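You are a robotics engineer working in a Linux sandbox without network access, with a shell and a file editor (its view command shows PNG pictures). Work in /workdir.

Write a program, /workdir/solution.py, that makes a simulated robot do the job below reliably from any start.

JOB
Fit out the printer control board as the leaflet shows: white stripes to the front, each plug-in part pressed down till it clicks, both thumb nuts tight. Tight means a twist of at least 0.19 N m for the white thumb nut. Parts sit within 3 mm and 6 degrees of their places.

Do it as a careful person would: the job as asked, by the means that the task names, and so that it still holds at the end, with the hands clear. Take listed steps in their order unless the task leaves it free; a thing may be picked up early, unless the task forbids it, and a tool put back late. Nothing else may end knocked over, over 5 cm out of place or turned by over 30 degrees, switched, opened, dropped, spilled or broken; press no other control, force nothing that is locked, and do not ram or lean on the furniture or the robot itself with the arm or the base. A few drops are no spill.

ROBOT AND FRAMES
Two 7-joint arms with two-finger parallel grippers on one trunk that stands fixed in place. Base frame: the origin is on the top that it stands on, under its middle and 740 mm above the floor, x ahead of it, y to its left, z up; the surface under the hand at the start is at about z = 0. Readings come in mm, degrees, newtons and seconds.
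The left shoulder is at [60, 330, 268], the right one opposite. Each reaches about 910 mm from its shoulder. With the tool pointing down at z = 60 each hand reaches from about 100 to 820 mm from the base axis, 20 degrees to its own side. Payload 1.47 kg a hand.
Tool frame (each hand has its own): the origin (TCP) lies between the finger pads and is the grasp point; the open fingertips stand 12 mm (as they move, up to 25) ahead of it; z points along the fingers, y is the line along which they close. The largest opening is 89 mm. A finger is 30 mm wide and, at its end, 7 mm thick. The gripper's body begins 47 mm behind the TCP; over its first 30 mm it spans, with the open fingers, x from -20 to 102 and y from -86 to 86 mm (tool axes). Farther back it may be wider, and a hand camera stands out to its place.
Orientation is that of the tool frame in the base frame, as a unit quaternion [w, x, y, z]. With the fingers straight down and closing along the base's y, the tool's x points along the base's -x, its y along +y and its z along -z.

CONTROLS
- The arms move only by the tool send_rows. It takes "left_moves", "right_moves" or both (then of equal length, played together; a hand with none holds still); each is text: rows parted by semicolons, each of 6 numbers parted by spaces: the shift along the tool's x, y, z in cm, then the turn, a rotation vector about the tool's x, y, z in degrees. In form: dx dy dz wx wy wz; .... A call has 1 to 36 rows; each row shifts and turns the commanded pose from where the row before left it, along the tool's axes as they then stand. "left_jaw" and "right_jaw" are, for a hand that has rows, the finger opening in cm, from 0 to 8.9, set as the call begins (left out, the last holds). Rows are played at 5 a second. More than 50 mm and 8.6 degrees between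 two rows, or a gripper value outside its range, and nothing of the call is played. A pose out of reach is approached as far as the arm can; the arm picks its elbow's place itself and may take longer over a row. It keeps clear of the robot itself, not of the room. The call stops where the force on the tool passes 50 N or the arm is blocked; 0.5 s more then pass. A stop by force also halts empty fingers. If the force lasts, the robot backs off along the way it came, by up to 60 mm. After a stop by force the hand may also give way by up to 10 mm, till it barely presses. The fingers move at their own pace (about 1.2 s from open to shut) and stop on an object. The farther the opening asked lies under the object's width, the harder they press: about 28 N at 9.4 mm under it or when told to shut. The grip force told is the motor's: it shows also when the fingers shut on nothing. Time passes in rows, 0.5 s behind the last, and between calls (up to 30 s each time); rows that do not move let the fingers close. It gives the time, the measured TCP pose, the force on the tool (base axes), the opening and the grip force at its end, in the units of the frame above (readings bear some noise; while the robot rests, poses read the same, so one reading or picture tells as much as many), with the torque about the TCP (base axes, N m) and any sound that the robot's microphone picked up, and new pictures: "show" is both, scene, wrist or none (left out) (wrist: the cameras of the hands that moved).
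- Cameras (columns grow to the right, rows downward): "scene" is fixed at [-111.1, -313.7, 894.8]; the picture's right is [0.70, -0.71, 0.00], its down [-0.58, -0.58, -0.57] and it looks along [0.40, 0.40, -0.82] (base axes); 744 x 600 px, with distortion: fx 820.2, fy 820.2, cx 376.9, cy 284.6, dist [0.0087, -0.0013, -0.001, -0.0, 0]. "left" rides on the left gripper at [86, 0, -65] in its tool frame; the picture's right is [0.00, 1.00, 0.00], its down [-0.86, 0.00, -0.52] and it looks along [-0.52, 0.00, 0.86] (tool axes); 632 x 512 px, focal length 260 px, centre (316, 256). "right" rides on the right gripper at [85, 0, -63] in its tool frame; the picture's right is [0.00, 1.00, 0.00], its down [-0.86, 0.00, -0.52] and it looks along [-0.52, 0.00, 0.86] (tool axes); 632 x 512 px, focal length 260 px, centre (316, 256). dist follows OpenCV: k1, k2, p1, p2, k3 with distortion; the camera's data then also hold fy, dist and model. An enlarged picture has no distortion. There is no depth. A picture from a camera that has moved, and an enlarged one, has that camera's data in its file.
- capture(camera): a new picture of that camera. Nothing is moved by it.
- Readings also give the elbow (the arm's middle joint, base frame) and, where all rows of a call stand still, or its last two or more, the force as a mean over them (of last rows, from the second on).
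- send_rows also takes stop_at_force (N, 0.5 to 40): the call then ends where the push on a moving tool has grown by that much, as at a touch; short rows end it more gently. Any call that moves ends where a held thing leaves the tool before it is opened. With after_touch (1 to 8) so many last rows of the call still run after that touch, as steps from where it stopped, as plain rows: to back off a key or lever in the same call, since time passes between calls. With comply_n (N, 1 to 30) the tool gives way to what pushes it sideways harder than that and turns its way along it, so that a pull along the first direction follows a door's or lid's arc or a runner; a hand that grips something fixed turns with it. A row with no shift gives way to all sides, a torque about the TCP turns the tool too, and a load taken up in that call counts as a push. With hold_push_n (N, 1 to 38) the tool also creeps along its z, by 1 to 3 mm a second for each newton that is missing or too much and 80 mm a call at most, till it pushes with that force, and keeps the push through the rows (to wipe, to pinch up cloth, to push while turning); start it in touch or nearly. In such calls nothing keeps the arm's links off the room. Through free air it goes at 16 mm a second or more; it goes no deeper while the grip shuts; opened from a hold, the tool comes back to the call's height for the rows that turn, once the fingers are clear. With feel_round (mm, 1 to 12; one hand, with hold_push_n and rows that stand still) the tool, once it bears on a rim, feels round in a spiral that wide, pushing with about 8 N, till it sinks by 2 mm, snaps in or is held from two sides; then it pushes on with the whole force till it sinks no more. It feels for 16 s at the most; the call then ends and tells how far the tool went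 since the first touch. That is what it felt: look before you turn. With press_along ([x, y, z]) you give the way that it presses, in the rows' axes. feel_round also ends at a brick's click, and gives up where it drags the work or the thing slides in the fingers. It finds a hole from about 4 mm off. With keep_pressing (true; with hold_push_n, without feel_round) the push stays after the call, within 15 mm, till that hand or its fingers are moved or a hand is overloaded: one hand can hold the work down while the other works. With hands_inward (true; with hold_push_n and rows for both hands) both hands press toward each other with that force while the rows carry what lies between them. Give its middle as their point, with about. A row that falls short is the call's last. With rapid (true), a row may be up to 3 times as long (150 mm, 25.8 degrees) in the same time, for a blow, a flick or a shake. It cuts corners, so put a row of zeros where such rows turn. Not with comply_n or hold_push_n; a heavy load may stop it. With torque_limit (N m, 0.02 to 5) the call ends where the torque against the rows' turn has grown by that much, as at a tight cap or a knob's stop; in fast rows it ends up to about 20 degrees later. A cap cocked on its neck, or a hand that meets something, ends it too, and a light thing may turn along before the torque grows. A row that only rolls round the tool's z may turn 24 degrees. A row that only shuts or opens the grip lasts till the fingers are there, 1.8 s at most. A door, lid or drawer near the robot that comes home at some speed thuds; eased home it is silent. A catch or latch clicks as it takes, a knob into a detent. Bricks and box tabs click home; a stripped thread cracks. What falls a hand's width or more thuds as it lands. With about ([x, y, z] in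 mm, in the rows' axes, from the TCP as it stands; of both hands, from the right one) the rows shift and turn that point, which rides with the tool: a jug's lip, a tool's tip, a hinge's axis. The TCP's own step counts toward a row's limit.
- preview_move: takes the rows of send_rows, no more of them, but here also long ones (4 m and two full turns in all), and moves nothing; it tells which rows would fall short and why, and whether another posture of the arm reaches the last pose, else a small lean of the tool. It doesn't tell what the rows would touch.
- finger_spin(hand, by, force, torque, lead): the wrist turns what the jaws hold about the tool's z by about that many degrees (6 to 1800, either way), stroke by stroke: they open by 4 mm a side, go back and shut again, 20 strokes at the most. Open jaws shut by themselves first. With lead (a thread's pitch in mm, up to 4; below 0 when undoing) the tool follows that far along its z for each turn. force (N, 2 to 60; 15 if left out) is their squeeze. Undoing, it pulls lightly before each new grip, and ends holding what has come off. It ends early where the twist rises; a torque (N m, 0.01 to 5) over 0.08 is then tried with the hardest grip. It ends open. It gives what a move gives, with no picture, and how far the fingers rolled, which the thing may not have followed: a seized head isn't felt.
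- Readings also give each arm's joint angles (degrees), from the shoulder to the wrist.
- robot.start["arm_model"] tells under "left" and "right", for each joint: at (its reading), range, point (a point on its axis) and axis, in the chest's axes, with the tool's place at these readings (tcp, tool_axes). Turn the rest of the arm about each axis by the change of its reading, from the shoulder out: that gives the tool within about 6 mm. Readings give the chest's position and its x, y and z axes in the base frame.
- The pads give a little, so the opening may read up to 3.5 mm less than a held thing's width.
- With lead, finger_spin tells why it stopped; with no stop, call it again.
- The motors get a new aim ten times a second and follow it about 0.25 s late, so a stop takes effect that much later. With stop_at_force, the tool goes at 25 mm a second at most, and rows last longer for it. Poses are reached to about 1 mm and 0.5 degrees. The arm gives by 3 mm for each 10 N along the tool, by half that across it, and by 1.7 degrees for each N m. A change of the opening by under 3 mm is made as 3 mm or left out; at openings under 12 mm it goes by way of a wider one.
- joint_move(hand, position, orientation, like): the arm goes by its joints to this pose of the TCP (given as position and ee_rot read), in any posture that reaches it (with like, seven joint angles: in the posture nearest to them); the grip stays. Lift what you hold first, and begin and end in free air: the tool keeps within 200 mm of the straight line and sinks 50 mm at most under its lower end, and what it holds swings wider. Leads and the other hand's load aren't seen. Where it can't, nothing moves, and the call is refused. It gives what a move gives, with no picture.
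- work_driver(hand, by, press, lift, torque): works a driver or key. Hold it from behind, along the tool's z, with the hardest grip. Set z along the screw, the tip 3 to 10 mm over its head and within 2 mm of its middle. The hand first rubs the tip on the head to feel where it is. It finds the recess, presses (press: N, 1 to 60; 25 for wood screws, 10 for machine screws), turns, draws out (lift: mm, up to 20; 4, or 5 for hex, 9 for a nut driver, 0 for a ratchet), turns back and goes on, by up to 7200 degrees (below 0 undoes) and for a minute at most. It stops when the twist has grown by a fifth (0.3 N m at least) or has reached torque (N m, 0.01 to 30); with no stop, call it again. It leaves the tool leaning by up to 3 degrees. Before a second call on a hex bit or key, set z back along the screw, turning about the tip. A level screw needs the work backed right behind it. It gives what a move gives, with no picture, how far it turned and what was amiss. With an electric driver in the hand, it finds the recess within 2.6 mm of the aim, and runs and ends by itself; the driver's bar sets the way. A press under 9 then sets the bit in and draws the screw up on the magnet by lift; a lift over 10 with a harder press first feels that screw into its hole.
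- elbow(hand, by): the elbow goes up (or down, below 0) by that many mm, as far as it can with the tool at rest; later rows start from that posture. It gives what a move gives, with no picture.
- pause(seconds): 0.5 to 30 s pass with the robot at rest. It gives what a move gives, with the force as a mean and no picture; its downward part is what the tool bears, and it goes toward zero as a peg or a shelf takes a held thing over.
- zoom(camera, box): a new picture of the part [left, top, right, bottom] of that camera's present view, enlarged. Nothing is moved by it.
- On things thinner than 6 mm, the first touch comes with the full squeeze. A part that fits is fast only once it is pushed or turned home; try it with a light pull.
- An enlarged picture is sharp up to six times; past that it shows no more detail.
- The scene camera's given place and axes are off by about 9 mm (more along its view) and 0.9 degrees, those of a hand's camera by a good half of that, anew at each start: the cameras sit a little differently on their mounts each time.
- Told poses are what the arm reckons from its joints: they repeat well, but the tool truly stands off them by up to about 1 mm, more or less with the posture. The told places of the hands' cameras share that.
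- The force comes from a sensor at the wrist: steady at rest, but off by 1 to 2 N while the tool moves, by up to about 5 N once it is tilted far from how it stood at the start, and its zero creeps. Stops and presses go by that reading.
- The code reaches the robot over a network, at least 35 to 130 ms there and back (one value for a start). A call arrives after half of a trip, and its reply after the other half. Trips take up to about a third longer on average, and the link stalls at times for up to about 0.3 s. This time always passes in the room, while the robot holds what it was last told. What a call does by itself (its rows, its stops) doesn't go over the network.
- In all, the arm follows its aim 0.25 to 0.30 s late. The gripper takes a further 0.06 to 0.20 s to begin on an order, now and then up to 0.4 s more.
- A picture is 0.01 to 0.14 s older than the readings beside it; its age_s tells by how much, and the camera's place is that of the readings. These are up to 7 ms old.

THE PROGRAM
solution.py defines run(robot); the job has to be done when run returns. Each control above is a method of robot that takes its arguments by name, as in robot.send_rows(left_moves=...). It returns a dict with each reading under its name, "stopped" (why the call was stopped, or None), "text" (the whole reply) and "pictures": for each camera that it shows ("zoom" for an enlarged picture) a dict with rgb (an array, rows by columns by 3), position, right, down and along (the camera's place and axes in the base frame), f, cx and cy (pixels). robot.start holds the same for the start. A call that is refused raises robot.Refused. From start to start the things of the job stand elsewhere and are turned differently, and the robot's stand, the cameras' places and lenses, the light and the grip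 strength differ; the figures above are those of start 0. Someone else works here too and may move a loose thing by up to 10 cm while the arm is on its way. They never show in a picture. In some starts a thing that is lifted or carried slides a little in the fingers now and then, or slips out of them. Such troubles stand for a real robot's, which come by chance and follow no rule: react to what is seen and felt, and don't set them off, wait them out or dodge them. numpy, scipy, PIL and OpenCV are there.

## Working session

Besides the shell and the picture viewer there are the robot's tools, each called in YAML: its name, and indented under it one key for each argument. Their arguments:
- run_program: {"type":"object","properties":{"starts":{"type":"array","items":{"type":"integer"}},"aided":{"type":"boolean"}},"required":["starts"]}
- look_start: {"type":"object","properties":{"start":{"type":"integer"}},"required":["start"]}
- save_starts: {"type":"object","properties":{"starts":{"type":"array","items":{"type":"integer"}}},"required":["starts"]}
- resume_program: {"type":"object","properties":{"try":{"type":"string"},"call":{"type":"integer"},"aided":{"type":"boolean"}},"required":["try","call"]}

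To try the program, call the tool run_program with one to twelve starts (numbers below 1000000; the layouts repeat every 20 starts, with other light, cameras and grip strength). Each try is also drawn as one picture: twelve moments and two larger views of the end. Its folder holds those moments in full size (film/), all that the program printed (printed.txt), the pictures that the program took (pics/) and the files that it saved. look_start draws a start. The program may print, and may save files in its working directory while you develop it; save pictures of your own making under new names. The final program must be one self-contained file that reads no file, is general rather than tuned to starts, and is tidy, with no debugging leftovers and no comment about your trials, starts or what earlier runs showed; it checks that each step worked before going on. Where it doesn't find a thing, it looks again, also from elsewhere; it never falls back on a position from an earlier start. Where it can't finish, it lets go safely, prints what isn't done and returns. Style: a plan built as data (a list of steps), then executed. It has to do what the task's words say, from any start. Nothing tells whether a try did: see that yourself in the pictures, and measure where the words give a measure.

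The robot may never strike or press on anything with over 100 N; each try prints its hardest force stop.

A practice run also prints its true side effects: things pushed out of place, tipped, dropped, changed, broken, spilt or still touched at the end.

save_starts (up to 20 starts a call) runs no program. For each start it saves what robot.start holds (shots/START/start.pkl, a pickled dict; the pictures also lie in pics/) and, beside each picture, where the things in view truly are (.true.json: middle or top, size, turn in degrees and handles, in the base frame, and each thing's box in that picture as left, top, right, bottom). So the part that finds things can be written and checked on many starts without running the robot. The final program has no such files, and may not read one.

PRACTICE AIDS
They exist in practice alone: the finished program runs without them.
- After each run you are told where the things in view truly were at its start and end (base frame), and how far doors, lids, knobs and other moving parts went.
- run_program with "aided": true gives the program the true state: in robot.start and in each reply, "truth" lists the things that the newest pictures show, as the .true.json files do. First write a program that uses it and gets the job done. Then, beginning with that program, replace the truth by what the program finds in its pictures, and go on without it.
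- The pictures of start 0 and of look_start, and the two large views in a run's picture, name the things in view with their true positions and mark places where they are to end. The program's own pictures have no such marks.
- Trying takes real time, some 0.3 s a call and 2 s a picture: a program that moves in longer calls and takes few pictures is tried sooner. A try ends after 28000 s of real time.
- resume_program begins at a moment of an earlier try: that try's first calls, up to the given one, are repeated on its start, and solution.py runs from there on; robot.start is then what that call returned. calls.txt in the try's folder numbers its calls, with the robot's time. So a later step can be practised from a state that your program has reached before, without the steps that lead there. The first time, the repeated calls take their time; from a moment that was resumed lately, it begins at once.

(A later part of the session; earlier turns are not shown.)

```bash
cd /workdir; cat dev/src/60_lookout.py
```

```text
# ---------------------------------------------------------------- looking round

STATIONS = ((480, 100), (150, 120), (240, 340), (490, 350), (660, 130))
Overview = namedtuple("Overview", "arm view hidden table light")


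def cube_round(point, half_side):
    return np.array(list(itertools.product((-1, 1), repeat=3))) * half_side + point


def mount_from_fingers(arm, view):
    """The camera's mount, from where the open fingers show in its picture."""
    sight = Sight(view, fingers_shape(arm.opening), lambda values: inverse(arm.mount @ twist(values)))
    fit = fit_edges([sight], (8, 8, 8, 0.1, 0.1, 0.3), (15, 12, 8, 5, 3, 2, 1, 0.7))
    return arm.mount @ twist(fit.values * (fit.support() > 0.4))


class Lookout:
    """Keeps the room's list of things true to what the hands' cameras see."""

    def __init__(self, rig):
        self.rig, self.room = rig, rig.room
        self.board = None
        self.room.open_up(lambda points: gap_between(as_balls(points)[:, None], rig.stand[rig.stand[:, 2] < 330]) < 44)

    def others(self, arm, view, point, without=()):
        """The known shapes that may hide a point or show behind it, each with its placing in the view."""
        near = [(thing.kind.shape, thing.pose) for thing in self.room.things
                if thing not in without and thing.distance(point[None])[0] < 50]
        near += [(fingers_shape(hand.opening), hand.pose) for hand in self.rig.arms
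                 if hand is arm or np.linalg.norm(hand.pose[:3, 3] - point) < 100]
        return [(shape, inverse(view.pose) @ pose) for shape, pose in near]

    def overview(self, arm):
        """A whole picture and what its pixels show. It also sets the camera's colour balance."""
        view = self.rig.look(arm)
        other = self.rig.other(arm)
        links = np.r_[arm.column, other.column, arm.balls(arm.joints[None])[0][0]] - (0, 0, 0, MARGIN)
        links = np.r_[MAST, links, other.body()[len(other.column):]]
        behind = [thing for thing in self.room.things
                  if thing.fixed or gap_between(as_balls(np.linspace(view.pose[:3, 3], thing.middle, 20)), links) < 0]
        hidden = ball_silhouettes(view, links) & ~self.room.silhouettes(view, behind)
        hidden |= grown(silhouette(view, fingers_shape(arm.opening).solids, arm.pose), 5)
        hidden[int(view.project(carry(arm.pose, (22, 0, -32)))[1]):] = True
        table = self.room.bare_table(view, hidden)
        if table.mean() > 0.05:
            arm.gains = PAINTS["table"] / np.median(view.rgb[table], axis=0)
            view = View(view.picture, arm.pose, arm.mount, arm.gains)
        return Overview(arm, view, hidden, table, table_light(view, table))

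    def study(self, overview, kinds, point, known=None):
        """The thing of one of these kinds at a point, from an enlarged picture and those of a known thing; or None."""
        column, row = np.clip(overview.view.project(point), 0, overview.view.size - 1).astype(int)
        half_side = max(kind.shape.radius for kind in kinds) * 0.7 + 10
        view = self.rig.zoom(overview.arm, cube_round(point, half_side), overview.light[row, column])
        if view is None:
            return None
        shots = [Shot(view, self.others(overview.arm, view, point, without=[known]))]
        thing = recognise(shots + list(known.shots[:2] if known else ()), kinds, point, self.room.ground, known)
        if known and known.shots and not (thing and thing.quality > SURE):
            fresh = recognise(shots, kinds, point, self.room.ground, known)
            thing = max(thing, fresh, key=lambda found: found.quality if found else 0)
        return thing if thing and thing.quality > LIKELY else None

    def review(self, overview, is_wanted):
        """Forgets the things that are gone from their places, and studies anew those that are wanted or unsure."""
        view, seen = overview.view, []
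        for thing in [thing for thing in self.room.things if not thing.fixed]:
            outline = silhouette(view, thing.kind.shape.solids, thing.pose)
            in_view = outline.sum() >= 20 and view.shows(view.project(thing.middle), 10)
            if thing not in self.room.things or not in_view or overview.hidden[outline].mean() > 0.3:
                continue
            if overview.table[outline].mean() > 0.5:
                self.room.forget(thing)
            elif is_wanted(thing):
                again = self.study(overview, lookalikes(thing.kind), thing.middle, thing)
                if again:
                    vars(thing).update(vars(again))
                    self.room.note(thing)
                    seen.append(thing)
                elif thing.is_raised():
                    self.room.forget(thing)
                elif len(thing.shots) < 2:
                    thing.quality *= 0.8
        return seen

    def discover(self, overview, within, sought):
        """Studies the spots of colour that no known thing explains; on flat things, only those like the kind sought."""
        view, tried, flat = overview.view, [], self.room.flat_things()
        masks, ground = paint_masks(view, overview.light), overview.table.copy()
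        for thing in flat:
            solids = thing.kind.shape.solids
            whole = silhouette(view, solids, thing.pose)
            ground |= whole
            for name, mask in masks.items():
                alike = [solid for solid in solids if solid.paint in map(PAINT.get, SPOT_PAINTS[name])]
                is_sought = sought and sought.colours.startswith(name)
                mask &= ~grown(silhouette(view, alike, thing.pose) if is_sought else whole, 3)
        while True:
            new = ~grown(self.room.silhouettes(view, flat) | overview.hidden, 3)
            spots = spots_in(view, {name: mask & new for name, mask in masks.items()}, ground)
            spot = next((spot for spot in spots if kinds_like(spot) and within(spot.point)
                         and all(np.linalg.norm(spot.point - point) > 12 for point in tried)), None)
            if spot is None:
                return
            tried.append(spot.point)
            thing = self.study(overview, kinds_like(spot), spot.point)
            if thing:
                self.room.note(thing)

    def clear_up(self, overview):
        """Frees the space in front of the table and of known things that show their colours, and close round these."""
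        room, (_, view, hidden, table, light) = self.room, overview
        unconfirmed = [thing for thing in room.things if len(thing.shots) == 1 and not thing.fixed]
        for name, mask in paint_masks(view, light).items():
            unlike = [thing for thing in room.things if name not in thing.kind.colours]
            table = table | mask & room.silhouettes(view, unconfirmed + unlike)
        room.carve(view, table & ~hidden)
        room.carve(view, grown(room.silhouettes(view, unconfirmed), 7) & ~hidden,
                   lambda points: room.distance_to_things(points, unconfirmed) < 20)

    def scan(self, arm, centre, radius, is_wanted=Thing.is_doubtful, sought=None):
        """Takes in what the camera sees within a radius of the centre. Returns the known things that it saw anew."""
        def within(point):
            return np.linalg.norm((point - centre)[:2]) < radius

        overview = self.overview(arm)
        seen = self.review(overview, lambda thing: within(thing.middle) and is_wanted(thing))
        self.discover(overview, within, sought)
        self.clear_up(overview)
        return [thing for thing in seen if thing in self.room.things]

    def tour(self, offset=(0, 0)):
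        """Takes each camera over its half of the table, and yields its arm at each station."""
        for arm in self.rig.arms:
            self.rig.step_aside(self.rig.other(arm))
            for x, y in np.add(STATIONS, offset):
                station = np.array([min(x, self.room.far_edge() - 80), y * arm.side, 470])
                if self.rig.go_to_any(arm, viewpoints(arm, station, 0)):
                    yield arm

    def find_board(self):
        for arm in itertools.chain(self.rig.arms, self.tour(), self.tour((-40, -60))):
            _, view, hidden, table, light = overview = self.overview(arm)
            self.room.carve(view, table)
            for spot in spots_in(view, {"red": grown(paint_masks(view, light)["red"] & ~hidden, 3)}, table):
                board = 130 < spot.length < 210 and self.study(overview, [BOARD], spot.point)
                if board:
                    return Thing(BOARD, shift(*board.pose[:2, 3], 0) @ turn(Z, heading(board.pose[:3, 0])), fixed=True)
        raise Trouble("the board is nowhere to be seen")

    def calibrate(self):
        """Finds the board, and how the cameras truly sit, from pictures of the board and of the fingers."""
        rig, arms = self.rig, self.rig.arms
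        for arm in arms:
            rig.glide(arm, shift(0, 0, max(400 - arm.pose[2, 3], 0)) @ arm.pose, pace=45, opening=WIDEST)
            arm.mount = mount_from_fingers(arm, rig.look(arm))
        self.board = board = self.find_board()
        self.room.things = [board]
        sights, sigmas = [], [3, 3, 3, 0.6, 0.6, 0.6] * 2 + [10, 10, 1, 0.1, 0.1, 3] + [0.15, 0.15, 0.3, 2, 2, 2] * 2

        def add_sights(arm, first):
            own = 6 * arms.index(arm)
            view = rig.zoom(arm, carry(board.pose, BOARD.shape.corners[:8]))
            overview = self.overview(arm)
            self.room.carve(overview.view, overview.table)
            sights.append(Sight(overview.view, fingers_shape(arm.opening), lambda values: inverse(
                arm.mount @ twist(values[own:][:6])) @ about(Z * 5, twist(values[18 + own:][:6]))))
            sights.append(Sight(view, BOARD.shape, lambda values: inverse(
                shift(values[first:][:3]) @ view.pose @ twist(values[own:][:6])) @ board.pose @ twist(values[12:18])))
            sigmas.extend([0.3] * 3)

        for arm in arms:
            rig.step_aside(rig.other(arm))
            for bearing in (-85, 0, 85):
                if rig.go_to_any(arm, viewpoints(arm, board.middle, 450, 20, (bearing - 20, bearing, bearing + 20))):
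                    add_sights(arm, len(sigmas))
        fit = max((fit_edges(sights, sigmas, np.geomspace(reach, 0.7, 22)) for reach in (18, 11)), key=Fit.support)
        log("calib", fit.values[:30].reshape(-1, 6), fit.values[30:], fit.support())
        if fit.support() < 0.65:
            raise Trouble("the cameras could not be calibrated on the board")
        for index, arm in enumerate(arms):
            arm.mount = arm.mount @ twist(fit.values[6 * index:][:6])
        board.pose = board.pose @ twist(fit.values[12:18])

    def survey(self):
        for arm in self.tour():
            self.scan(arm, np.clip(carry(arm.pose, arm.mount[:3, 3]) - X * 30, -270, (400, 270, 0)), 230)

    def circle(self, point):
        """Takes a camera round a point, and yields its arm at each place from which it looks at the point."""
        rig = self.rig
        for slant, bearing in ((12, 0), (28, 180), (28, 90), (28, 270), (35, 0)):
            strokes = [[pose] for distance in (340, 420)
                       for pose in viewpoints(rig.arms[0], point, distance, slant, bearing + np.array((-30, 0, 30)))]
            free_arms = [arm for arm in rig.arms if not arm.load]
            approach = rig.best_approach(free_arms, strokes, np.repeat((0, 1.5), 3), WIDEST)
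            if approach:
                rig.get_to(approach, WIDEST)
                yield approach.arm

    def loose(self, kind):
        """The loose things of a kind: first any that lies on another thing, then the surest."""
        things = [thing for thing in self.room.things
                  if thing.kind is kind and not thing.fixed and thing.quality > LIKELY]
        return sorted(things, key=lambda thing: -thing.quality - self.room.ground(thing.middle, kind))

    def find(self, kind, count):
        """The loose things of a kind. While fewer than count are known, it searches, first where one was last seen."""
        places = [self.room.last_seen[kind]] if kind in self.room.last_seen else []
        similar = [thing for thing in self.room.things if thing.kind in lookalikes(kind) and not thing.fixed]
        places += [thing.middle for thing in similar if thing.is_doubtful()] + [self.board.middle]
        looks = itertools.chain(*map(self.circle, places), self.tour((-40, -60)), self.tour((50, 110)))
        while len(self.loose(kind)) < count and (arm := next(looks, None)):
            self.scan(arm, arm.gaze(), 260, lambda thing: thing.kind in lookalikes(kind), kind)
        if not self.loose(kind):
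            raise Trouble(f"no {kind.name} is to be found")
        return self.loose(kind)

    def shows_in_place(self, arm, thing, tolerance=2.5):
        """Whether the thing shows where it should be, and no better when turned round."""
        view = self.rig.zoom(arm, cube_round(thing.middle, thing.kind.shape.radius * 0.7 + 10))
        if view is None:
            return False
        shots = [Shot(view, self.others(arm, view, thing.middle, [thing]))]

        def turned(angle):
            guess = Thing(thing.kind, thing.pose @ turn(Z, angle))
            return refine(shots, guess, (0.7, 0.7, 0.7, 2, 2, 2), (2, 1.2, 0.7, 0.5))

        angles = range(0, NUT.period, 5) if thing.kind is NUT else (0,)
        found = max(map(turned, angles), key=lambda tried: tried.quality)
        twins = [turned(angle) for angle in thing.kind.twins]
        log(" in place", dump("sights", [(view, thing.kind.shape, inverse(view.pose) @ found.pose, shots[0].others)]),
            difference(thing.pose, found.pose), [(round(t.quality, 2), round(t.weight)) for t in (found, *twins)])
        return (found.quality > 0.3 and np.linalg.norm(found.middle - thing.middle) < tolerance
                and all(twin.merit() < 1.3 * found.merit() for twin in twins))

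    def watch(self, arm):
        """Brings the other camera to where it sees the arm's load from another side. Returns that arm, or None."""
        helper, point = self.rig.other(arm), carry(arm.pose, arm.load.middle)
        bearings = heading(arm.pose[:3, 0]) + np.arange(-100, 101, 20)
        poses = [pose for distance in (250, 310, 380) for pose in viewpoints(helper, point, distance, 60, bearings)]
        lines = np.linspace(point, [carry(pose, helper.mount[:3, 3]) for pose in poses], 20, axis=1)[:, 3:]
        hidden = self.room.distance_to_unknown(lines.reshape(-1, 3)).reshape(len(poses), -1).min(1) < 5
        self.rig.set_jaws(helper, WIDEST)
        return helper if self.rig.go_to_any(helper, poses, np.repeat((0, 1, 2), len(bearings)) + 9 * hidden) else None

    def find_load(self, arm, helper=None, on_board=False):
        """Finds how the load lies between the flat pads, where it can slide and turn in their plane but hardly skew.

        Returns its pose as the helper reckons it, and the board's pose as the arm reckons it.
        """
        load, board = arm.load, self.board
        kind, centre, shots = load.kind, carry(arm.pose, load.middle), []
        axes = shift(load.middle) @ aligning(Z, (load.middle - arm.mount[:3, 3]) * (1, 0, 1))
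        spots = [(x, 0, 0) for x, _ in STUDS.values()] if kind is BRIDGE else [kind.shape.middle]
        half_side = min(kind.shape.radius * 0.7, 25) + 7 + 8 * on_board
        for hand, spot in itertools.product([arm, helper] if helper else [arm], spots):
            point = carry(arm.pose @ load.pose, spot)
            view = self.rig.zoom(hand, cube_round(point - 8 * on_board * Z, half_side))
            if view:
                shots.append((hand, view, self.others(hand, view, point), self.others(hand, view, point, [board])))

        # The values: slide across and along the line of sight, turn, two skews, the cameras' errors, the board's twist.
        def slid(values, skewed=1):
            move = twist([values[0], 0, values[1], values[3] * skewed, values[2], values[4] * skewed])
            return arm.pose @ axes @ move @ inverse(axes)

        def board_pose(values):
            return about(centre, twist(values[9:])) @ board.pose

        def placing(hand, view, pose_for):
            return lambda values: inverse(view.pose) @ shift(
                arm.pose[:3, 1] * values[5] if hand is arm else values[6:9]) @ pose_for(values)

        def fitted(guess, depth_sigma):
            sights = [Sight(view, kind.shape, placing(hand, view, lambda values: slid(values) @ guess), others)
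                      for hand, view, others, _ in shots]
            if on_board:
                sights += [Sight(view, BOARD.shape, placing(hand, view, board_pose),
                                 others + [(kind.shape, sight.placing(np.zeros(15)))])
                           for (hand, view, _, others), sight in zip(shots, sights)]
            skew = 0.1 if on_board else 1.2
            fit = fit_edges(sights, (3, depth_sigma, 5, skew, skew, 0.4, *[0.7] * 6, 0.2, 0.2, 0.2),
                            (3, 2, 1.2, 0.7, 0.5, 0.4))
            found = Thing(kind, inverse(arm.pose) @ slid(fit.values, 0) @ guess, fit.support(slice(len(shots))))
            found.weight = 1 + sum(colour_match(view, others, Thing(kind, view.pose @ placed(fit.values)))[0]
                                   for view, _, placed, others in sights[:len(shots)])
            found.sights = [(s.view, s.shape, s.placing(fit.values), s.others) for s in sights]  # dev
            return found, fit.values

        angles = (0,) if on_board else (0, *kind.twins)
        tries = [fitted(load.pose @ turn(Z, angle), 3 if helper else 0.25) for angle in angles]
        if len(tries) > 1: log("  twins", [(round(t.quality, 2), round(t.weight)) for t, _ in tries])
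        found, values = max(tries, key=lambda tried: tried[0].merit())
        if found.quality < 0.65 or abs(values[0]) > 1 or abs(values[2]) > 3:
            log("  slid?", dump("sights", found.sights), values[:3], round(found.quality, 2), bool(helper))
            if on_board and not helper and self.watch(arm):
                return self.find_load(arm, self.rig.other(arm), on_board)
            others = [fitted(inverse(arm.pose) @ slid([*start, 0, 0]) @ found.pose, 3)
                      for start in itertools.product((0, -4, 4), (0, -4, 4), (0, -16, 16))]
            better = [tried for tried in others if tried[0].quality > found.quality + (0 if helper else 0.15)]
            found, values = max(better + [(found, values)], key=lambda tried: tried[0].merit() * tried[0].quality)
        log("  load", dump("sights", found.sights), difference(load.pose, found.pose), values[3:6],
            values[6:9] if helper else "", values[9:12] if on_board else "", round(found.quality, 2))
        if found.quality < 0.4:
            load.quality = 0
            raise Trouble(f"the {kind.name} lies askew in the fingers")
        arm.load = found
        return shift(values[6:9]) @ arm.pose @ found.pose, board_pose(values)
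```

```bash
cd /workdir; cat dev/src/00_head.py dev/src/90_plan.py; cat dev/src/40_room.py
```

```text
"""Fits out the printer control board in the order of its leaflet.

Lengths are in mm, angles in degrees, and poses are 4 x 4 matrices. The board and its parts have x to the
right, y to the back and z up, with a part's origin at the middle of its lowest face.
"""
import functools
import itertools
import re
from collections import namedtuple
from dataclasses import dataclass

import cv2
import numpy as np
from scipy import ndimage
from scipy.sparse.csgraph import dijkstra
from scipy.spatial import ConvexHull, cKDTree
from scipy.spatial.transform import Rotation

HANDS = ("left", "right")
X, Y, Z = np.eye(3)


class Trouble(Exception):
    """A step did not work."""


class NoWay(Trouble):
    """An arm cannot get to a posture."""


# ---------------------------------------------------------------- poses

def unit(v):
    v = np.asarray(v, float)
    return v / np.maximum(np.linalg.norm(v, axis=-1, keepdims=True), 1e-12)


def frame(axes=np.eye(3), origin=(0, 0, 0)):
    pose = np.eye(4)
    pose[:3, :3], pose[:3, 3] = axes, origin
    return pose


def square_frame(axes, origin):
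    """A frame from its three axes, given with rounding errors."""
    return frame(Rotation.from_matrix(np.transpose(axes)).as_matrix(), origin)


def shift(*by):
    return frame(origin=np.ravel(by))


def twist(v):
    """A shift v[:3] and a rotation vector v[3:]."""
    return frame(cv2.Rodrigues(np.radians(np.asarray(v[3:], float)))[0], v[:3])


def turn(axis, angle):
    return twist(np.r_[0, 0, 0, unit(axis) * angle])


def inverse(pose):
    return frame(pose[:3, :3].T, -pose[:3, :3].T @ pose[:3, 3])


def carry(pose, points):
    return np.asarray(points, float) @ pose[:3, :3].T + pose[:3, 3]


def about(point, move):
    """The same move, with its turn about a point."""
    return shift(point) @ move @ shift(-np.asarray(point, float))


def difference(a, b):
    """The twist that leads from a to b, in a's axes."""
    step = inverse(a) @ b
    return np.r_[step[:3, 3], Rotation.from_matrix(step[:3, :3]).as_rotvec(degrees=True)]


def apart(a, b):
    step = difference(a, b)
    return np.linalg.norm(step[:3]), np.linalg.norm(step[3:])


def between(a, b, count):
    """Evenly spaced poses on the straight way from a to b, with b as the last."""
    step = difference(a, b)
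    return [a @ twist(step * (i + 1) / count) for i in range(count)]


def heading(v):
    return np.degrees(np.arctan2(v[1], v[0]))


def angle_between(a, b):
    return np.degrees(np.arccos(np.clip(unit(a) @ unit(b), -1, 1)))


def aligning(a, b):
    """The shortest turn that takes direction a to direction b."""
    axis = np.cross(a, b)
    if np.linalg.norm(axis) < 1e-9:
        axis = np.cross(a, Y if abs(unit(a)[1]) < 0.9 else X)
    return turn(axis, angle_between(a, b))


def tool_frame(along, camera_side, origin=(0, 0, 0)):
    along, side = unit(along), unit(camera_side)
    return frame(np.c_[side, np.cross(along, side), along], origin)


DOWN = tool_frame(-Z, -X)



# ---------------------------------------------------------------- the plan

Step = namedtuple("Step", "action kind label place")
PLAN = [
    *(Step(Fitter.plug, GREEN_DRIVER, name, DRIVER_SOCKETS[name]) for name in ("X", "Y", "Z")),
    *(Step(Fitter.plug, PURPLE_DRIVER, name, DRIVER_SOCKETS[name]) for name in ("E0", "E1")),
    Step(Fitter.plug, RED_FUSE, "10 A", FUSE_SOCKETS["10 A"]),
    Step(Fitter.plug, BLUE_FUSE, "15 A", FUSE_SOCKETS["15 A"]),
    Step(Fitter.plug, WIDE_BLOCK, "POWER", TERMINAL_SOCKETS["POWER"]),
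    Step(Fitter.plug, NARROW_BLOCK, "BED", TERMINAL_SOCKETS["BED"]),
    Step(Fitter.plug, RADIO, "front right", RADIO_SOCKET),
    Step(Fitter.lay, BRIDGE, "both studs", np.mean(list(STUDS.values()), axis=0)),
    *(Step(action, NUT, name, place) for name, place in STUDS.items() for action in (Fitter.lay, Fitter.tighten)),
]


def run(robot):
    fitter, to_do = Fitter(robot), list(PLAN)
    try:
        fitter.persist(fitter.lookout.calibrate, attempts=4)
        fitter.persist(fitter.lookout.survey, attempts=3)
        while to_do:
            step = to_do[0]
            mark(fitter, len(PLAN) - len(to_do))  # dev
            count = sum(later[:2] == step[:2] for later in to_do)
            fitter.persist(step.action, fitter, step.kind, count, step.place)
            to_do.pop(0)
        mark(fitter, len(PLAN))  # dev
    except Exception as trouble:
        print(f"Stopped: {trouble}.")
    try:
        fitter.persist(fitter.withdraw, attempts=3)
    except Exception as trouble:
        print(f"The arms are not parked: {trouble}.")
    undone = "; ".join(f"{step.action.__name__} {step.kind.name} ({step.label})" for step in to_do)
    print(f"Not done: {undone}." if to_do else "The board is fitted out.")


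# ---------------------------------------------------------------- what is on the table

LIKELY, SURE = 0.45, 0.65


@dataclass(eq=False)
class Thing:
    kind: Kind
    pose: np.ndarray
    quality: float = 1.0
    weight: float = 0.0
    fixed: bool = False
    shots: tuple = ()

    @property
    def middle(self):
        return carry(self.pose, self.kind.shape.middle)

    @property
    def corners(self):
        return carry(self.pose, self.kind.shape.corners)

    def distance(self, points):
        return self.kind.shape.distance(carry(inverse(self.pose), points))

    def overlaps(self, other):
        cores = [solid.corners.mean(0) for solid in self.kind.shape.solids] + [self.kind.shape.middle]
        inside = other.distance(carry(self.pose, cores)) < -0.5
        return inside.mean() > 0.2 or np.linalg.norm(self.middle - other.middle) < 8

    def merit(self):
        return self.weight * (0.3 + self.quality)

    def is_raised(self):
        return self.corners[:, 2].min() > 3

    def is_doubtful(self):
        return self.quality < SURE or len(self.shots) < 2


def as_balls(points):
    return np.c_[points, np.zeros(len(points))]


def placed_balls(poses, balls):
    centres = np.einsum("nij,mj->nmi", poses[:, :3, :3], balls[:, :3]) + poses[:, None, :3, 3]
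    return np.concatenate([centres, np.broadcast_to(balls[:, 3:], (len(poses), len(balls), 1))], axis=2)


def gap_between(balls, others):
    """For each set of balls (x, y, z, radius), its least distance from the others."""
    gaps = [np.linalg.norm(ball[..., None, :3] - others[..., :3], axis=-1) - ball[..., 3:] - others[..., 3]
            for ball in np.moveaxis(balls, -2, 0)]
    return functools.reduce(np.minimum, gaps).min(-1)


def grown(mask, by):
    return cv2.dilate(mask.astype(np.uint8), cv2.getStructuringElement(cv2.MORPH_ELLIPSE, (2 * by + 1,) * 2)) > 0


def silhouette(view, solids, pose):
    mask = np.zeros(view.rgb.shape[:2], np.uint8)
    for solid in solids:
        in_camera = carry(inverse(view.pose) @ pose, solid.corners)
        if in_camera[:, 2].min() > 10:
            cv2.fillConvexPoly(mask, cv2.convexHull(view.pixels(in_camera).round().astype(np.int32)), 1)
    return mask > 0


def ball_silhouettes(view, balls):
    mask = np.zeros(view.rgb.shape[:2], np.uint8)
    around = unit(np.array([p for p in itertools.product((-1, 0, 1), repeat=3) if any(p)]))
    for ball in balls:
        in_camera = carry(inverse(view.pose), np.maximum(ball[:3] + around * ball[3] * 1.08, (-np.inf, -np.inf, 0)))
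        in_camera = in_camera[in_camera[:, 2] > 10]
        if len(in_camera) > 2:
            cv2.fillConvexPoly(mask, cv2.convexHull(view.pixels(in_camera).round().astype(np.int32)), 1)
    return mask > 0


def smooth_regions(view, hidden):
    """The wide regions of a picture that hold no edge, widest first."""
    logs = np.log(view.blurred(1.2) + 10)
    slope = np.hypot(*(cv2.Sobel(logs, cv2.CV_32F, *order) / 8 for order in ((1, 0), (0, 1)))).max(2)
    regions, count = ndimage.label(~grown(slope > 0.022, 1) & ~hidden)
    areas = np.bincount(regions.ravel(), minlength=count + 1)[1:]
    return [regions == index + 1 for index in np.argsort(-areas) if areas[index] > 300]


class Room:
    """The things that are known, and a grid of cells for all else.

    A cell is blocked if the table was never seen through it and it rests on blocked cells. Beyond the farthest
    free cells a wall may stand. The barred balls are where the robot lets no finger go.
    """

    CELL, CORNER, COUNTS = 6.0, np.array((-30, -660, 3)), (125, 220, 48)

    def __init__(self, barred):
        self.barred, self.things, self.last_seen = barred, [], {}
        self.unseen = np.ones(self.COUNTS, bool)
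        self.blocked = self.skin = None

    def note(self, thing):
        """Lists a thing, unless a likelier one takes up its place."""
        others = [other for other in self.things if other is not thing]
        rivals = [other for other in others if thing.overlaps(other) or other.overlaps(thing)]
        wins = all(not other.fixed and other.merit() < thing.merit() for other in rivals)
        self.things = [other for other in others if other not in rivals] + [thing] if wins else others

    def forget(self, thing):
        self.things.remove(thing)
        self.last_seen[thing.kind] = thing.middle

    def neighbours(self, thing):
        """The loose parts of the kit that crowd a thing, nearest first."""
        gaps = {other: other.distance(thing.corners).min() for other in self.things
                if other is not thing and other.kind.head and not other.fixed and other.quality > LIKELY}
        return [other for other in sorted(gaps, key=gaps.get) if gaps[other] < 25]

    def flat_things(self):
        return [thing for thing in self.things
                if thing.kind.levels and thing.quality > (LIKELY + SURE) / 2 and thing.pose[2, 2] > 0.9]

    def ground(self, point, kind):
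        """The level on which a thing of a kind would lie at a point: the table's, or that of a flat thing."""
        levels = [thing.pose[2, 3] + z for thing in self.flat_things() for *half_sides, z in thing.kind.levels
                  if thing.kind is not kind and (np.abs(carry(inverse(thing.pose), point)[:2]) < half_sides).all()]
        return max(levels, default=0)

    def centres(self, cells):
        return np.argwhere(cells) * self.CELL + self.CORNER

    def open_up(self, is_free):
        for index, layer in enumerate(self.unseen):
            layer[layer] = ~is_free(self.centres(layer[None]) + X * index * self.CELL)
        self.skin = None

    def far_edge(self):
        return self.CORNER[0] + self.CELL * np.flatnonzero((~self.unseen[..., 0]).sum(1) > 2).max()

    def carve(self, view, pixel_mask, is_meant=lambda points: True):
        """Frees the cells that lie on the lines of sight through these pixels."""
        def is_free(points):
            pixels = view.project(points).round().astype(int)
            free = view.shows(pixels)
            free[free] = pixel_mask[pixels[free, 1], pixels[free, 0]]
            free[free] = is_meant(points[free])
            return free
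        self.open_up(is_free)

    def cells_of(self, points):
        cells = ((points - self.CORNER) / self.CELL).round().astype(int)
        return tuple(np.clip(cells, 0, np.subtract(self.COUNTS, 1)).T)

    def silhouettes(self, view, without=()):
        masks = [silhouette(view, thing.kind.shape.solids, thing.pose) for thing in self.things if thing not in without]
        return np.any(masks + [np.zeros(view.rgb.shape[:2], bool)], axis=0)

    def bare_table(self, view, hidden):
        """The pixels that show the table: smooth regions of its shade over free ground and, from afar, the widest."""
        mask, covered = np.zeros(hidden.shape, bool), self.silhouettes(view)
        for region in smooth_regions(view, hidden):
            ground = view.on_level(np.argwhere(region)[::25, ::-1], 0)
            on_grid = (np.abs((ground - self.CORNER)[:, :2] / self.CELL / self.COUNTS[:2] - 0.5) < 0.5).all(1)
            widest = not mask.any() and view.pose[2, 3] > 350 and region.mean() > 0.1 and on_grid.mean() > 0.6
            shade = np.mean(np.median(view.rgb[region], axis=0) * view.gains / PAINTS["table"])
            alike = 0.5 < shade < 1.65 if region.mean() > 0.08 else 0.64 < shade < 1.12
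            over_free = (on_grid & ~self.unseen[self.cells_of(ground)]).mean() > 0.6
            if covered[region].mean() < 0.6 and (widest or alike and over_free):
                mask |= region
        return mask

    def distance_to_unknown(self, points):
        if self.skin is None:
            self.blocked = self.unseen.copy()
            for layer in range(1, self.COUNTS[2]):
                self.blocked[..., layer] &= grown(self.blocked[..., layer - 1], 1)
            self.skin = cKDTree(self.centres(self.blocked & ~ndimage.binary_erosion(self.blocked)))
        distance = np.minimum(self.skin.query(points, distance_upper_bound=110)[0], 110)
        inside = self.blocked[self.cells_of(points)] & (points[:, 2] < self.COUNTS[2] * self.CELL)
        return np.where(inside, -distance, distance - self.CELL / 3)

    def distance_to_things(self, points, without=()):
        distance = np.full(len(points), 110.0)
        for thing in self.things:
            near = np.linalg.norm(points - thing.middle, axis=1) < thing.kind.shape.radius + 80
            if thing not in without and near.any():
                distance[near] = np.minimum(distance[near], thing.distance(points[near]))
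        return distance

    def clearance(self, balls, without=(), floor=0.0):
        """How far each ball (x, y, z, radius) is from everything on the table, and from the level of the floor."""
        points = balls[..., :3].reshape(-1, 3)
        distance = np.minimum.reduce([points[:, 2] - floor, self.far_edge() - points[:, 0],
                                      self.distance_to_unknown(points), self.distance_to_things(points, without)])
        return distance.reshape(balls.shape[:-1]) - balls[..., 3]

    def finger_clearance(self, balls, without):
        return min(self.clearance(balls, without, floor=-100).min(),
                   gap_between(balls.reshape(-1, 1, 4), self.barred).min())
```

```bash
cd /workdir; cat dev/src/45_recognise.py
```

```text
# ---------------------------------------------------------------- recognising things

LOG_PAINTS = np.log(np.array(list(PAINTS.values()), np.float32) + 10)
SHINY = np.array([name in ("pale", "white", "gold", "brass") for name in PAINTS])
SPOT_PAINTS = {"green": ["green"], "purple": ["purple"], "red": ["red", "pcb"], "blue": ["blue", "navy"],
               "orange": ["orange"], "white": ["white", "pale"]}
Spot = namedtuple("Spot", "paint point length")
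Shot = namedtuple("Shot", "view others")


def paint_costs(rgb):
    """How badly each paint explains each colour, allowing for shade and glare."""
    logs = np.log(rgb + 10)

    def costs(paint_logs, shade_slack):
        own, seen = hue(paint_logs), hue(logs)
        size, along = (own * own).sum(1), seen @ own.T
        strength = np.clip(along / np.maximum(size, 1e-6), 0.45, 1.4)
        off_hue = (seen * seen).sum(-1, keepdims=True) - 2 * strength * along + strength ** 2 * size
        brighter = logs.mean(-1, keepdims=True) - paint_logs.mean(1)
        off_light = np.maximum((brighter - 0.3) / 0.2 * ~SHINY, (-brighter - 0.45) / shade_slack).clip(0)
        return off_hue / (0.12 + 0.2 * np.sqrt(size)) ** 2 + off_light ** 2

    plain = costs(LOG_PAINTS, np.where(GREYISH, 0.3, 0.8))
    in_glare = np.where(STRONG_HUE, costs(np.log(np.exp(LOG_PAINTS) + 70), 0.2) + 0.2, np.inf)
    in_glare[..., PAINT["gold"]] = plain[..., PAINT["white"]] + 0.5
    return np.minimum(plain, in_glare)


def table_light(view, table):
    """For each pixel, the colour of the table round it, as a multiple of its usual grey."""
    light, table = view.blurred(0.6) / PAINTS["table"], table[..., None] * np.ones(3)
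    sums = [cv2.blur(np.float32(layer), (51, 51)) + 0.002 for layer in (light * table, table)]
    return sums[0] / sums[1]


def paint_masks(view, light):
    """The pixels in each of the paints by which things are spotted."""
    logs = np.log(view.blurred(0.6) / light + 10)
    names = ("green", "purple", "red", "blue", "orange")
    likeness = hue(logs) @ unit(hue(LOG_PAINTS[[PAINT[name] for name in names]])).T
    strong = likeness.max(2) > np.maximum(0.17, 0.85 * np.linalg.norm(hue(logs), axis=2))
    masks = {name: strong & (likeness.argmax(2) == index) for index, name in enumerate(names)}
    masks["red"] &= ~grown(ndimage.binary_erosion(masks["orange"]), 4)
    masks["white"] = ~strong & (logs.mean(2) > LOG_PAINTS[PAINT["table"], 0] + 0.2)
    return masks


def spots_in(view, masks, ground):
    """The patches of these masks that border on the ground, with their places and lengths; longest first."""
    spots = []
    for name, mask in masks.items():
        patches, _ = ndimage.label(grown(mask, 1))
        for index, window in enumerate(ndimage.find_objects(patches), 1):
            patch = (patches[window] == index) & mask[window]
            pixels = np.argwhere(patch)[:, ::-1] + (window[1].start, window[0].start)
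            if len(pixels) < 5:
                continue
            around = tuple(slice(max(span.start - 9, 0), span.stop + 9) for span in window)
            centre, sides, _ = cv2.minAreaRect(np.float32(view.on_level(pixels, 10)[:, :2]))
            if ground[around].mean() > 0.1:
                spots.append(Spot(name, np.r_[centre, 10], max(sides)))
    return sorted(spots, key=lambda spot: -spot.length)


def kinds_like(spot):
    def least_length(kind):
        return 0.35 * kind.shape.radius if kind.shape.radius > 30 else 4
    return [kind for kind in KINDS
            if spot.paint in kind.colours and least_length(kind) < spot.length < 3.6 * kind.shape.radius]


def lookalikes(kind):
    return [other for other in KINDS if set(other.colours.split()) & set(kind.colours.split())
            and 0.5 < other.shape.radius / kind.shape.radius < 2]


@functools.cache
def rest_poses(kind):
    """The ways in which the kind can lie on a level, with its middle over the origin."""
    shape, downs = kind.shape, [] if kind.head else [-Z]
    facets = ConvexHull(shape.corners).equations if kind.head else []
    bases = []
    for facet in facets:
        corners = shape.corners[shape.corners @ facet[:3] + facet[3] > -0.1]
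        base = cv2.convexHull(np.float32(carry(aligning(facet[:3], Z), corners - shape.middle)[:, :2]))
        if cv2.pointPolygonTest(base, (0, 0), True) > -1 and np.ptp(shape.corners @ facet[:3]) < 50:
            bases.append((cv2.contourArea(base), facet[:3]))
    for area, down in sorted(bases, key=lambda base: -base[0]):
        twins = [carry(turn(Z, angle), down) for angle in range(0, 360, kind.period)]
        if area > 25 and all(angle_between(twin, known) > 20 for twin in twins for known in downs):
            downs.append(down)
    poses = [aligning(down, -Z) @ shift(-shape.middle) for down in downs]
    return [shift(0, 0, -carry(pose, shape.corners)[:, 2].min()) @ pose for pose in poses]


def rest_ups(kind):
    """The directions in the kind's own frame that can point up while it rests."""
    return [carry(turn(Z, angle), rest[2, :3]) for rest in rest_poses(kind) for angle in range(0, 360, kind.period)]


def pixel_grid(view, point, half_width, step):
    """A square of pixels round a point, step mm apart."""
    scale = view.focal / carry(inverse(view.pose), point)[2]
    steps = np.arange(-int(half_width / step), int(half_width / step) + 1) * step * scale
    return (np.stack(np.meshgrid(steps, steps), -1) + view.project(point)).astype(np.float32), step * scale


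def paint_gains(view, grid, stride, point, others, paints):
    """How much better than the known background each paint explains each pixel; nothing where others hide the point.

    A paint earns a part of that where another of the thing's paints would fit, or where nothing known does.
    """
    rgb = cv2.remap(view.blurred(max(round(stride * 0.5), 1) / 2), grid, None, cv2.INTER_LINEAR,
                    borderMode=cv2.BORDER_REPLICATE)
    costs, pixels = paint_costs(rgb).reshape(-1, len(PAINTS)), grid.reshape(-1, 2)
    background, shown = np.minimum(costs[:, PAINT["table"]], 3), view.shows(pixels)
    for shape, placing in others:
        depth, solid = cast_pixels(view, shape, placing, pixels)
        known = costs[np.arange(len(costs)), shape.paints[solid]]
        background = np.where(np.isfinite(depth), np.minimum(background, known), background)
        shown &= depth > carry(inverse(view.pose), point)[2] - 4
    costs = np.minimum(costs, np.minimum(costs[:, np.unique(paints)].min(1, keepdims=True) + 1.3, 2.4))
    return ((background[:, None] - costs) * shown[:, None]).reshape(*grid.shape[:2], -1).astype(np.float32)


def painted(view, thing, grid):
    depth, solid = cast_pixels(view, thing.kind.shape, inverse(view.pose) @ thing.pose, grid.reshape(-1, 2))
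    return np.where(np.isfinite(depth), thing.kind.shape.paints[solid], -1).reshape(grid.shape[:2])


def guesses(view, others, kind, point, level):
    """The likeliest poses of the kind near a point, by sliding its rest poses over the picture."""
    step, slack = kind.shape.radius / 11, 8
    grid, stride = pixel_grid(view, point, step * (12.5 + slack), step / 3)
    gains = ndimage.uniform_filter(paint_gains(view, grid, stride, point, others, kind.shape.paints), (3, 3, 1))
    grid, gains, found = grid[1::3, 1::3], gains[1::3, 1::3], []
    for rest in rest_poses(kind):
        height, upright = level + carry(rest, kind.shape.middle)[2], abs(rest[2, 2]) > 0.99
        yaws = range(0, kind.period if upright else 360, 15 if kind.shape.radius < 30 else 6)
        tried = []
        for yaw in yaws:
            def lying_at(pixel):
                return Thing(kind, shift(*view.on_level(pixel, height)[0, :2], level) @ turn(Z, yaw) @ rest)
            paints = painted(view, lying_at(view.project(point)), grid[slack:-slack, slack:-slack])
            scores = sum(cv2.matchTemplate(gains[..., paint], np.float32(paints == paint), cv2.TM_CCORR)
                         for paint in np.unique(kind.shape.paints))
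            row, column = np.unravel_index(scores.argmax(), scores.shape)
            tried.append((scores.max() * step ** 2, lying_at(grid[row + 12, column + 12])))
        found += [guess for before, guess, after in zip(tried[-1:] + tried, tried, tried[1:] + tried[:1])
                  if guess[0] >= max(before[0], after[0])]
    return found


def colour_match(view, others, thing):
    """The weight of colour that the thing explains in a picture, and its share of what lies there."""
    shape = thing.kind.shape
    step = shape.radius / 32
    grid, stride = pixel_grid(view, thing.middle, shape.radius * 1.1, step)
    gains, paints = paint_gains(view, grid, stride, thing.middle, others, shape.paints), painted(view, thing, grid)
    weight = max((np.take_along_axis(gains, paints[..., None], 2)[..., 0] * (paints >= 0)).sum(), 0)
    at_best = np.maximum(gains[..., np.unique(shape.paints)].max(2), 0)[grown(paints >= 0, 2)].sum()
    return weight * step ** 2, weight / max(at_best, 1)


def refine(shots, thing, sigmas, reaches):
    """The thing moved onto its edges in these shots. The first counts as exact; the others may be a little off."""
    middle = thing.middle

    def pose_for(values):
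        return about(middle, twist(values[:6])) @ thing.pose

    def sight(index, view, others):
        back = inverse(view.pose)
        return Sight(view, thing.kind.shape, others=others, placing=lambda values: back @ shift(
            values[3 * index + 3:][:3] * (index > 0)) @ pose_for(values))

    sights = [sight(index, *shot) for index, shot in enumerate(shots)]
    fit = fit_edges(sights, np.r_[sigmas, [0.4] * 3 * (len(shots) - 1)], reaches)
    found = Thing(thing.kind, pose_for(fit.values), shots=tuple(shots))
    found.weight, share = np.mean([colour_match(*shot, found) for shot in shots], axis=0)
    found.quality = fit.support() * np.sqrt(share)
    return found


def settled(thing, ground):
    """The thing slid along the line of sight till it lies on the ground, if it is about there or under it."""
    kind, sight = thing.kind, thing.middle - thing.shots[0].view.pose[:3, 3]
    level = ground(thing.middle, kind)
    lowest = thing.corners[:, 2].min() - level
    if lowest < 3:
        thing.quality /= max(1, -lowest / 3)
        up = max(rest_ups(kind) @ thing.pose[:3, :3].T, key=lambda up: up[2])
        if np.radians(angle_between(up, Z)) * kind.shape.radius < 1.8:
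            thing.pose = about(thing.middle, aligning(up, Z)) @ thing.pose
        thing.pose = shift(sight / sight[2] * (level - thing.corners[:, 2].min())) @ thing.pose
    return thing


def recognise(shots, kinds, point, ground, known=None):
    """The thing of one of these kinds that explains the shots best near a point, or None.

    ground(place, kind) is the level on which a thing of the kind would lie there.
    """
    ranked = [sorted(guesses(*shots[0], kind, point, level), key=lambda guess: -guess[0])[:4]
              for kind in kinds for level in ((0, ground(point, kind), SOCKET_TOP) if ground(point, kind) else (0,))]
    top, found = max((group[0][0] for group in ranked), default=0), []
    likely = [guess for group in ranked for score, guess in group if score > max(0.6 * group[0][0], 0.35 * top, 1)]
    for guess in likely + [known] * bool(known):
        size = guess.kind.shape.radius
        sigmas, reaches = (5, 5, 2.5, 150 / size, 150 / size, 12), (size / 14 + 1.5, 2, 1.2, 0.7, 0.5)
        found.append(settled(refine(shots, guess, sigmas, reaches), ground))
    best = max(found, key=Thing.merit, default=None)
    twins = [Thing(best.kind, best.pose @ turn(Z, angle)) for angle in best.kind.twins] if best else []
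    found += [settled(refine(shots, twin, (1, 1, 1, 5, 5, 5), (1.2, 0.7, 0.5)), ground) for twin in twins]
    return max(found, key=Thing.merit, default=None)
```

```bash
cd /workdir; cat dev/src/30_catalogue.py
```

```text
# ---------------------------------------------------------------- the kit and the fingers

PCB_TOP, SOCKET_TOP, POST_TOP, BRIDGE_TOP, STUD_TOP = 12.4, 20.7, 45.7, 50.5, 62.7
BOARD_LEVELS = ((101.7, 55.75, 10.4), (80, 50, PCB_TOP))
DRIVER_SOCKETS = {name: (28 * (i - 2), 20) for i, name in enumerate(("X", "Y", "Z", "E0", "E1"))}
FUSE_SOCKETS = {"10 A": (-63, -27), "15 A": (-34, -27)}
TERMINAL_SOCKETS = {"POWER": (-3, -27), "BED": (24, -27)}
RADIO_SOCKET = (60, -27)
STUDS = {"left stud": (-90, 20), "right stud": (90, 20)}
FRONT_FACE = frame(np.c_[X, Z, -Y])


def pin_socket(x, y, width, depth, rows_apart, slot, stripe, stripe_y):
    slots = [box(x + side * rows_apart / 2, y, 1.7, slot, SOCKET_TOP, SOCKET_TOP + 0.02, "shade") for side in (-1, 1)]
    return [box(x, y, width, depth, PCB_TOP, SOCKET_TOP, "black", 0.3), *slots,
            box(x, y + stripe_y, stripe, 2.67, PCB_TOP, PCB_TOP + 0.02, "white")]


def board_shape():
    (base_x, base_y, base_top), (pcb_x, pcb_y, _) = BOARD_LEVELS
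    solids = [box(0, 0, 2 * base_x, 2 * base_y, 0, base_top, "slate", 1),
              box(0, 0, 2 * pcb_x, 2 * pcb_y, base_top, PCB_TOP, "pcb")]
    for x, y in DRIVER_SOCKETS.values():
        solids += pin_socket(x, y, 17.9, 23.4, 12.7, 19.2, 14.2, -14.3)
    solids += pin_socket(*RADIO_SOCKET, 25.55, 28.4, 20.32, 24.3, 24.2, -18.3)
    for x, y in FUSE_SOCKETS.values():
        solids += [box(x, y, 21.5, 8, PCB_TOP, SOCKET_TOP, "black", 0.3),
                   box(x, y, 15.25, 1.72, SOCKET_TOP, SOCKET_TOP + 0.02, "shade")]
    for (x, y), width in zip(TERMINAL_SOCKETS.values(), (25.5, 15.4)):
        solids.append(box(x, y, width, 12.45, PCB_TOP, SOCKET_TOP + 0.1, "green", 0.3))
    for x, y in STUDS.values():
        solids += [disc(x, y, 15.9, base_top, POST_TOP, "slate", 0.5),
                   disc(x, y, 6, POST_TOP, STUD_TOP, "pale", 0.5, sides=12),
                   box(np.sign(x) * 111, 0, 20, 22, 0, 5, "slate", traced=False)]
    solids += [box(x, -6.5, 6.93, 6.93, PCB_TOP, PCB_TOP + 1.7, "black") for x in (-66.5, -41.5, -16.5, 8.5)]
    solids += [disc(x, 44, 5.6, PCB_TOP, PCB_TOP + 6, "pale", traced=False, sides=8) for x in (-42, -14, 14, 42)]
    return Shape(solids)


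def headers(rows_apart, pins):
    solids = []
    for x in (-rows_apart / 2, rows_apart / 2):
        solids.append(box(x, 0, 2.56, 2.54 * pins, 6, 8.5, "black", 0.26))
        solids += [box(x, 2.54 * (i - (pins - 1) / 2), 0.87, 0.87, 0, 6, "gold") for i in range(pins)]
    return solids


def driver_shape(paint):
    return Shape(headers(12.7, 8) + [box(0, 0, 15.3, 20.2, 8.5, 10.1, paint, 0.2),
                                     box(0, 2.23, 10.3, 13.3, 10.1, 22.4, paint),
                                     box(0, -8.17, 14.5, 3.3, 10.1, 10.13, "white")])


def radio_shape():
    return Shape(headers(20.32, 10) + [box(0, 0, 22.8, 25.3, 8.5, 10.1, "navy", 0.2),
                                       box(0, 2.5, 15.9, 17.9, 10.1, 14.2, "navy", traced=False),
                                       box(0, 2.5, 15.7, 17.7, 14.2, 14.3, "pale"),
                                       box(0, -10.7, 22.2, 3.4, 10.1, 10.13, "white")])


def fuse_shape(paint):
    blades = [box(x, 0, 5, 0.9, 0, 6.4, "pale") for x in (-4.7, 4.7)]
    return Shape([box(0, 0, 19, 5.2, 6.4, 18.95, paint, 0.65)] + blades)


def terminal_shape(width):
    poles = round(width / 5.5)
    solids = [box(0, 0, width, 12.45, 8.2, 23.1, "green", 0.6),
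              wedge(0, 0, width - 1.7, width - 6.2, 7.7, 0, 8.2, "green", 0.6)]
    for x in 5.08 * (np.arange(poles) - (poles - 1) / 2):
        solids += [disc(x, 0, 3.6, 23.1, 23.3, "pale", traced=False, sides=8),
                   box(x, -6.23, 3.4, 0.02, 11.8, 17, "black")]
    return Shape(solids)


def bridge_shape():
    fans = [prism(rounded(39.8, 39.8, 2.7) + (x, 0), 4.8, 14.8, "black", 0.3) for x in (-24, 24)]
    holes = [disc(x, 0, 7.35, 4.8, 4.82, "table", sides=12) for x in (-90, 90)]
    return Shape([prism(rounded(202, 44, 9.7), 0, 4.8, "orange", 0.3)] + fans + holes)


def nut_shape():
    lobe = [(11.6, -3.2), (13.8, -0.57), (13.8, 0.57), (11.6, 3.2)]
    solids = [disc(0, 0, 17.8, 0, 4.8, "pale", sides=12), disc(0, 0, 10.45, 14.55, 14.8, "brass", sides=16),
              disc(0, 0, 6.7, 14.8, 14.82, "black", traced=False, sides=12),
              disc(0, 0, 6.7, -0.02, 0, "black", traced=False, sides=12)]
    for z0, z1, paint in ((4.8, 14.5, "pale"), (14.5, 14.55, "white")):
        solids.append(disc(0, 0, 24, z0, z1, paint, traced=False, sides=12))
        solids += [moved(turn(Z, angle), prism(lobe, z0, z1, paint)) for angle in range(15, 360, 30)]
    return Shape(solids)


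def holder_shape():
    return Shape([box(0, 0, 148, 40, 0, 10.45, "pale"), box(0, 0, 148, 40, 10.45, 10.5, "white")])


@dataclass(eq=False)
class Kind:
    """A kind of thing. Heights are on its own z.

    colours: those by which it is spotted.
    period: the turn after which it is the same. twins: turns after which it only looks much the same.
    head: the places (x, z) for the fingertips of the hand that fits it, best first.
    waist: the height up to which the hand that picks it up may cover it, so that its head stays free.
    depth: how far it goes into or onto its seat.
    levels: its flat tops on which a dropped part may come to lie, each as half width, half depth and height.
    """
    name: str
    shape: Shape
    colours: str
    period: int = 360
    head: tuple = ()
    waist: float = 0.0
    depth: float = 0.0
    twins: tuple = ()
    levels: tuple = ()


BOARD = Kind("board", board_shape(), "red", levels=BOARD_LEVELS)
GREEN_DRIVER = Kind("green driver", driver_shape("green"), "green", 360, ((0, 13),), 10.5, 6, (180,))
PURPLE_DRIVER = Kind("purple driver", driver_shape("purple"), "purple", 360, ((0, 13),), 10.5, 6, (180,))
RED_FUSE = Kind("red fuse", fuse_shape("red"), "red", 180, ((0, 13),), 10.5, 6.4)
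BLUE_FUSE = Kind("blue fuse", fuse_shape("blue"), "blue", 180, ((0, 13),), 10.5, 6.4)
WIDE_BLOCK = Kind("wide terminal block", terminal_shape(22), "green", 360, ((0, 15.5),), 13, 8.2, (180,))
NARROW_BLOCK = Kind("narrow terminal block", terminal_shape(11.9), "green", 360, ((3.5, 15.5),), 13, 8.2,
                    (90, 180, 270))
RADIO = Kind("radio module", radio_shape(), "blue white", 360, ((0, 7.2), (0, 11)), 8.5, 6, (180,))
BRIDGE = Kind("fan bridge", bridge_shape(), "orange", 180, ((0, 6.5), (0, 9.5), (-22, 6.5), (22, 6.5)), 0,
              STUD_TOP - POST_TOP, levels=((101, 22, 4.8), (44, 20, 14.8)))
NUT = Kind("thumb nut", nut_shape(), "white", 30, ((0, 6.5), (0, 9)), 4, 5.2)
HOLDER = Kind("plug holder", holder_shape(), "white", 180, levels=((74, 20, 10.5),))
KINDS = (GREEN_DRIVER, PURPLE_DRIVER, RED_FUSE, BLUE_FUSE, WIDE_BLOCK, NARROW_BLOCK, RADIO, BRIDGE, NUT, HOLDER)

FINGER_HALF_WIDTH, WIDEST = 15.5, 88.0


def tip_reach(opening):
    """How far the fingertips stand ahead of the TCP."""
    return np.sqrt(55 ** 2 - (min(opening, WIDEST) / 2 - 9) ** 2) - 29.6


def both_fingers(opening):
    """Each finger's frame in the tool's: its origin at the tip, on the pad, and y outward."""
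    return [turn(Z, side) @ shift(0, opening / 2, tip_reach(opening)) for side in (0, 180)]


@functools.lru_cache(64)
def fingers_shape(opening):
    layers = (prism(rounded(30, 40, 3) + (0, 21.3), 0, 2, "black"),
              prism(rounded(32, 42, 5) + (0, 20.8), 2, 6.9, "black", 0.3),
              box(0, 37.5, 16, 50, 6.9, 13.85, "black", 0.3), box(0, 60, 30, 56, 1, 28, "black", traced=False))
    return Shape(moved(finger @ inverse(FRONT_FACE), layer) for finger in both_fingers(opening) for layer in layers)


def finger_balls(opening):
    """Small balls (x, y, z, radius) that trace the skin of both fingers."""
    skin = [*itertools.product(np.linspace(-14.5, 14.5, 7), (1, 6), (-1, -5, -10, -17, -26)),
            *itertools.product((-7, 0, 7), (10, 13), (-9, -14, -20, -27))]
    points = np.concatenate([carry(finger, skin) for finger in both_fingers(opening)])
    return np.c_[points, np.ones(len(points))]


def hand_balls(opening):
    """Balls that cover the hand behind its fingers."""
    half, tip = opening / 2, tip_reach(opening)
    sides = [(0, half + 10, tip - 42, 17), (0, half + 29, tip - 62, 16), (0, half / 2 + 35, -68, 20),
             (0, 28, -65, 28), (0, 22, -100, 36)]
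    middle = [(0, 0, -65, 28), (0, 0, -135, 48), (0, 0, -175, 45), (-46, 0, -97, 26), (92, 0, -75, 26),
              (66, 0, -103, 20), (0, 0, -215, 50), (0, 0, -260, 55)]
    return np.r_[sides, np.multiply(sides, (1, -1, 1, 1)), middle]
```

```bash
cd /workdir; python3 dev/final.py; md5sum solution.py; cp solution.py dev/final_v1.py; grep -n "log(\|dump(\|# dev\|open(\|pickle\|truth" solution.py | head; grep -n "#" solution.py | grep -v "# -----" | head -20
```

```text
unused local tighten _count
2273 lines; 0 over 120; []
7e8befe765fe084dd744831e066b1517  solution.py
216:    logs = np.log(np.asarray(rgb, np.float32) + 10)
651:    logs = np.log(view.blurred(1.2) + 10)
774:LOG_PAINTS = np.log(np.array(list(PAINTS.values()), np.float32) + 10)
784:    logs = np.log(rgb + 10)
796:    in_glare = np.where(STRONG_HUE, costs(np.log(np.exp(LOG_PAINTS) + 70), 0.2) + 0.2, np.inf)
810:    logs = np.log(view.blurred(0.6) / light + 10)
118:# "pale" stands for steel and for the sides of white things, which may show darker or brighter than the table.
992:MARGIN = 12  # added to the arms' radii, since the robot keeps this much farther from itself than from the room
993:EASY_POSTURES = (-160, -60, -70, 60, -150, -40, -170), (160, 40, 70, 170, 150, 110, 170)  # each joint from, to
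998:# For the balls round an arm: the joint that each starts from, how far it lies along each joint's axis, and its radius.
1014:        self.limits[1, 0] = max(self.limits[1, 0], -85)  # the upper arm is not to lie back flat
1114:    # Planning
1205:    # Moving
1306:    # Looking
1595:        # The values: slide across and along the line of sight, turn, two skews, the cameras' errors, the board's twist.
1738:DRAG_FORCE = 8  # N
2029:TIGHT = 0.19  # N m
2030:HOME_FORCE = 12  # N, to push a part right down after its click
2031:PATIENCE = 2000  # s for one step
2226:            except Exception:  # besides Trouble: a refused call, or a misleading picture that upsets the numerics
```

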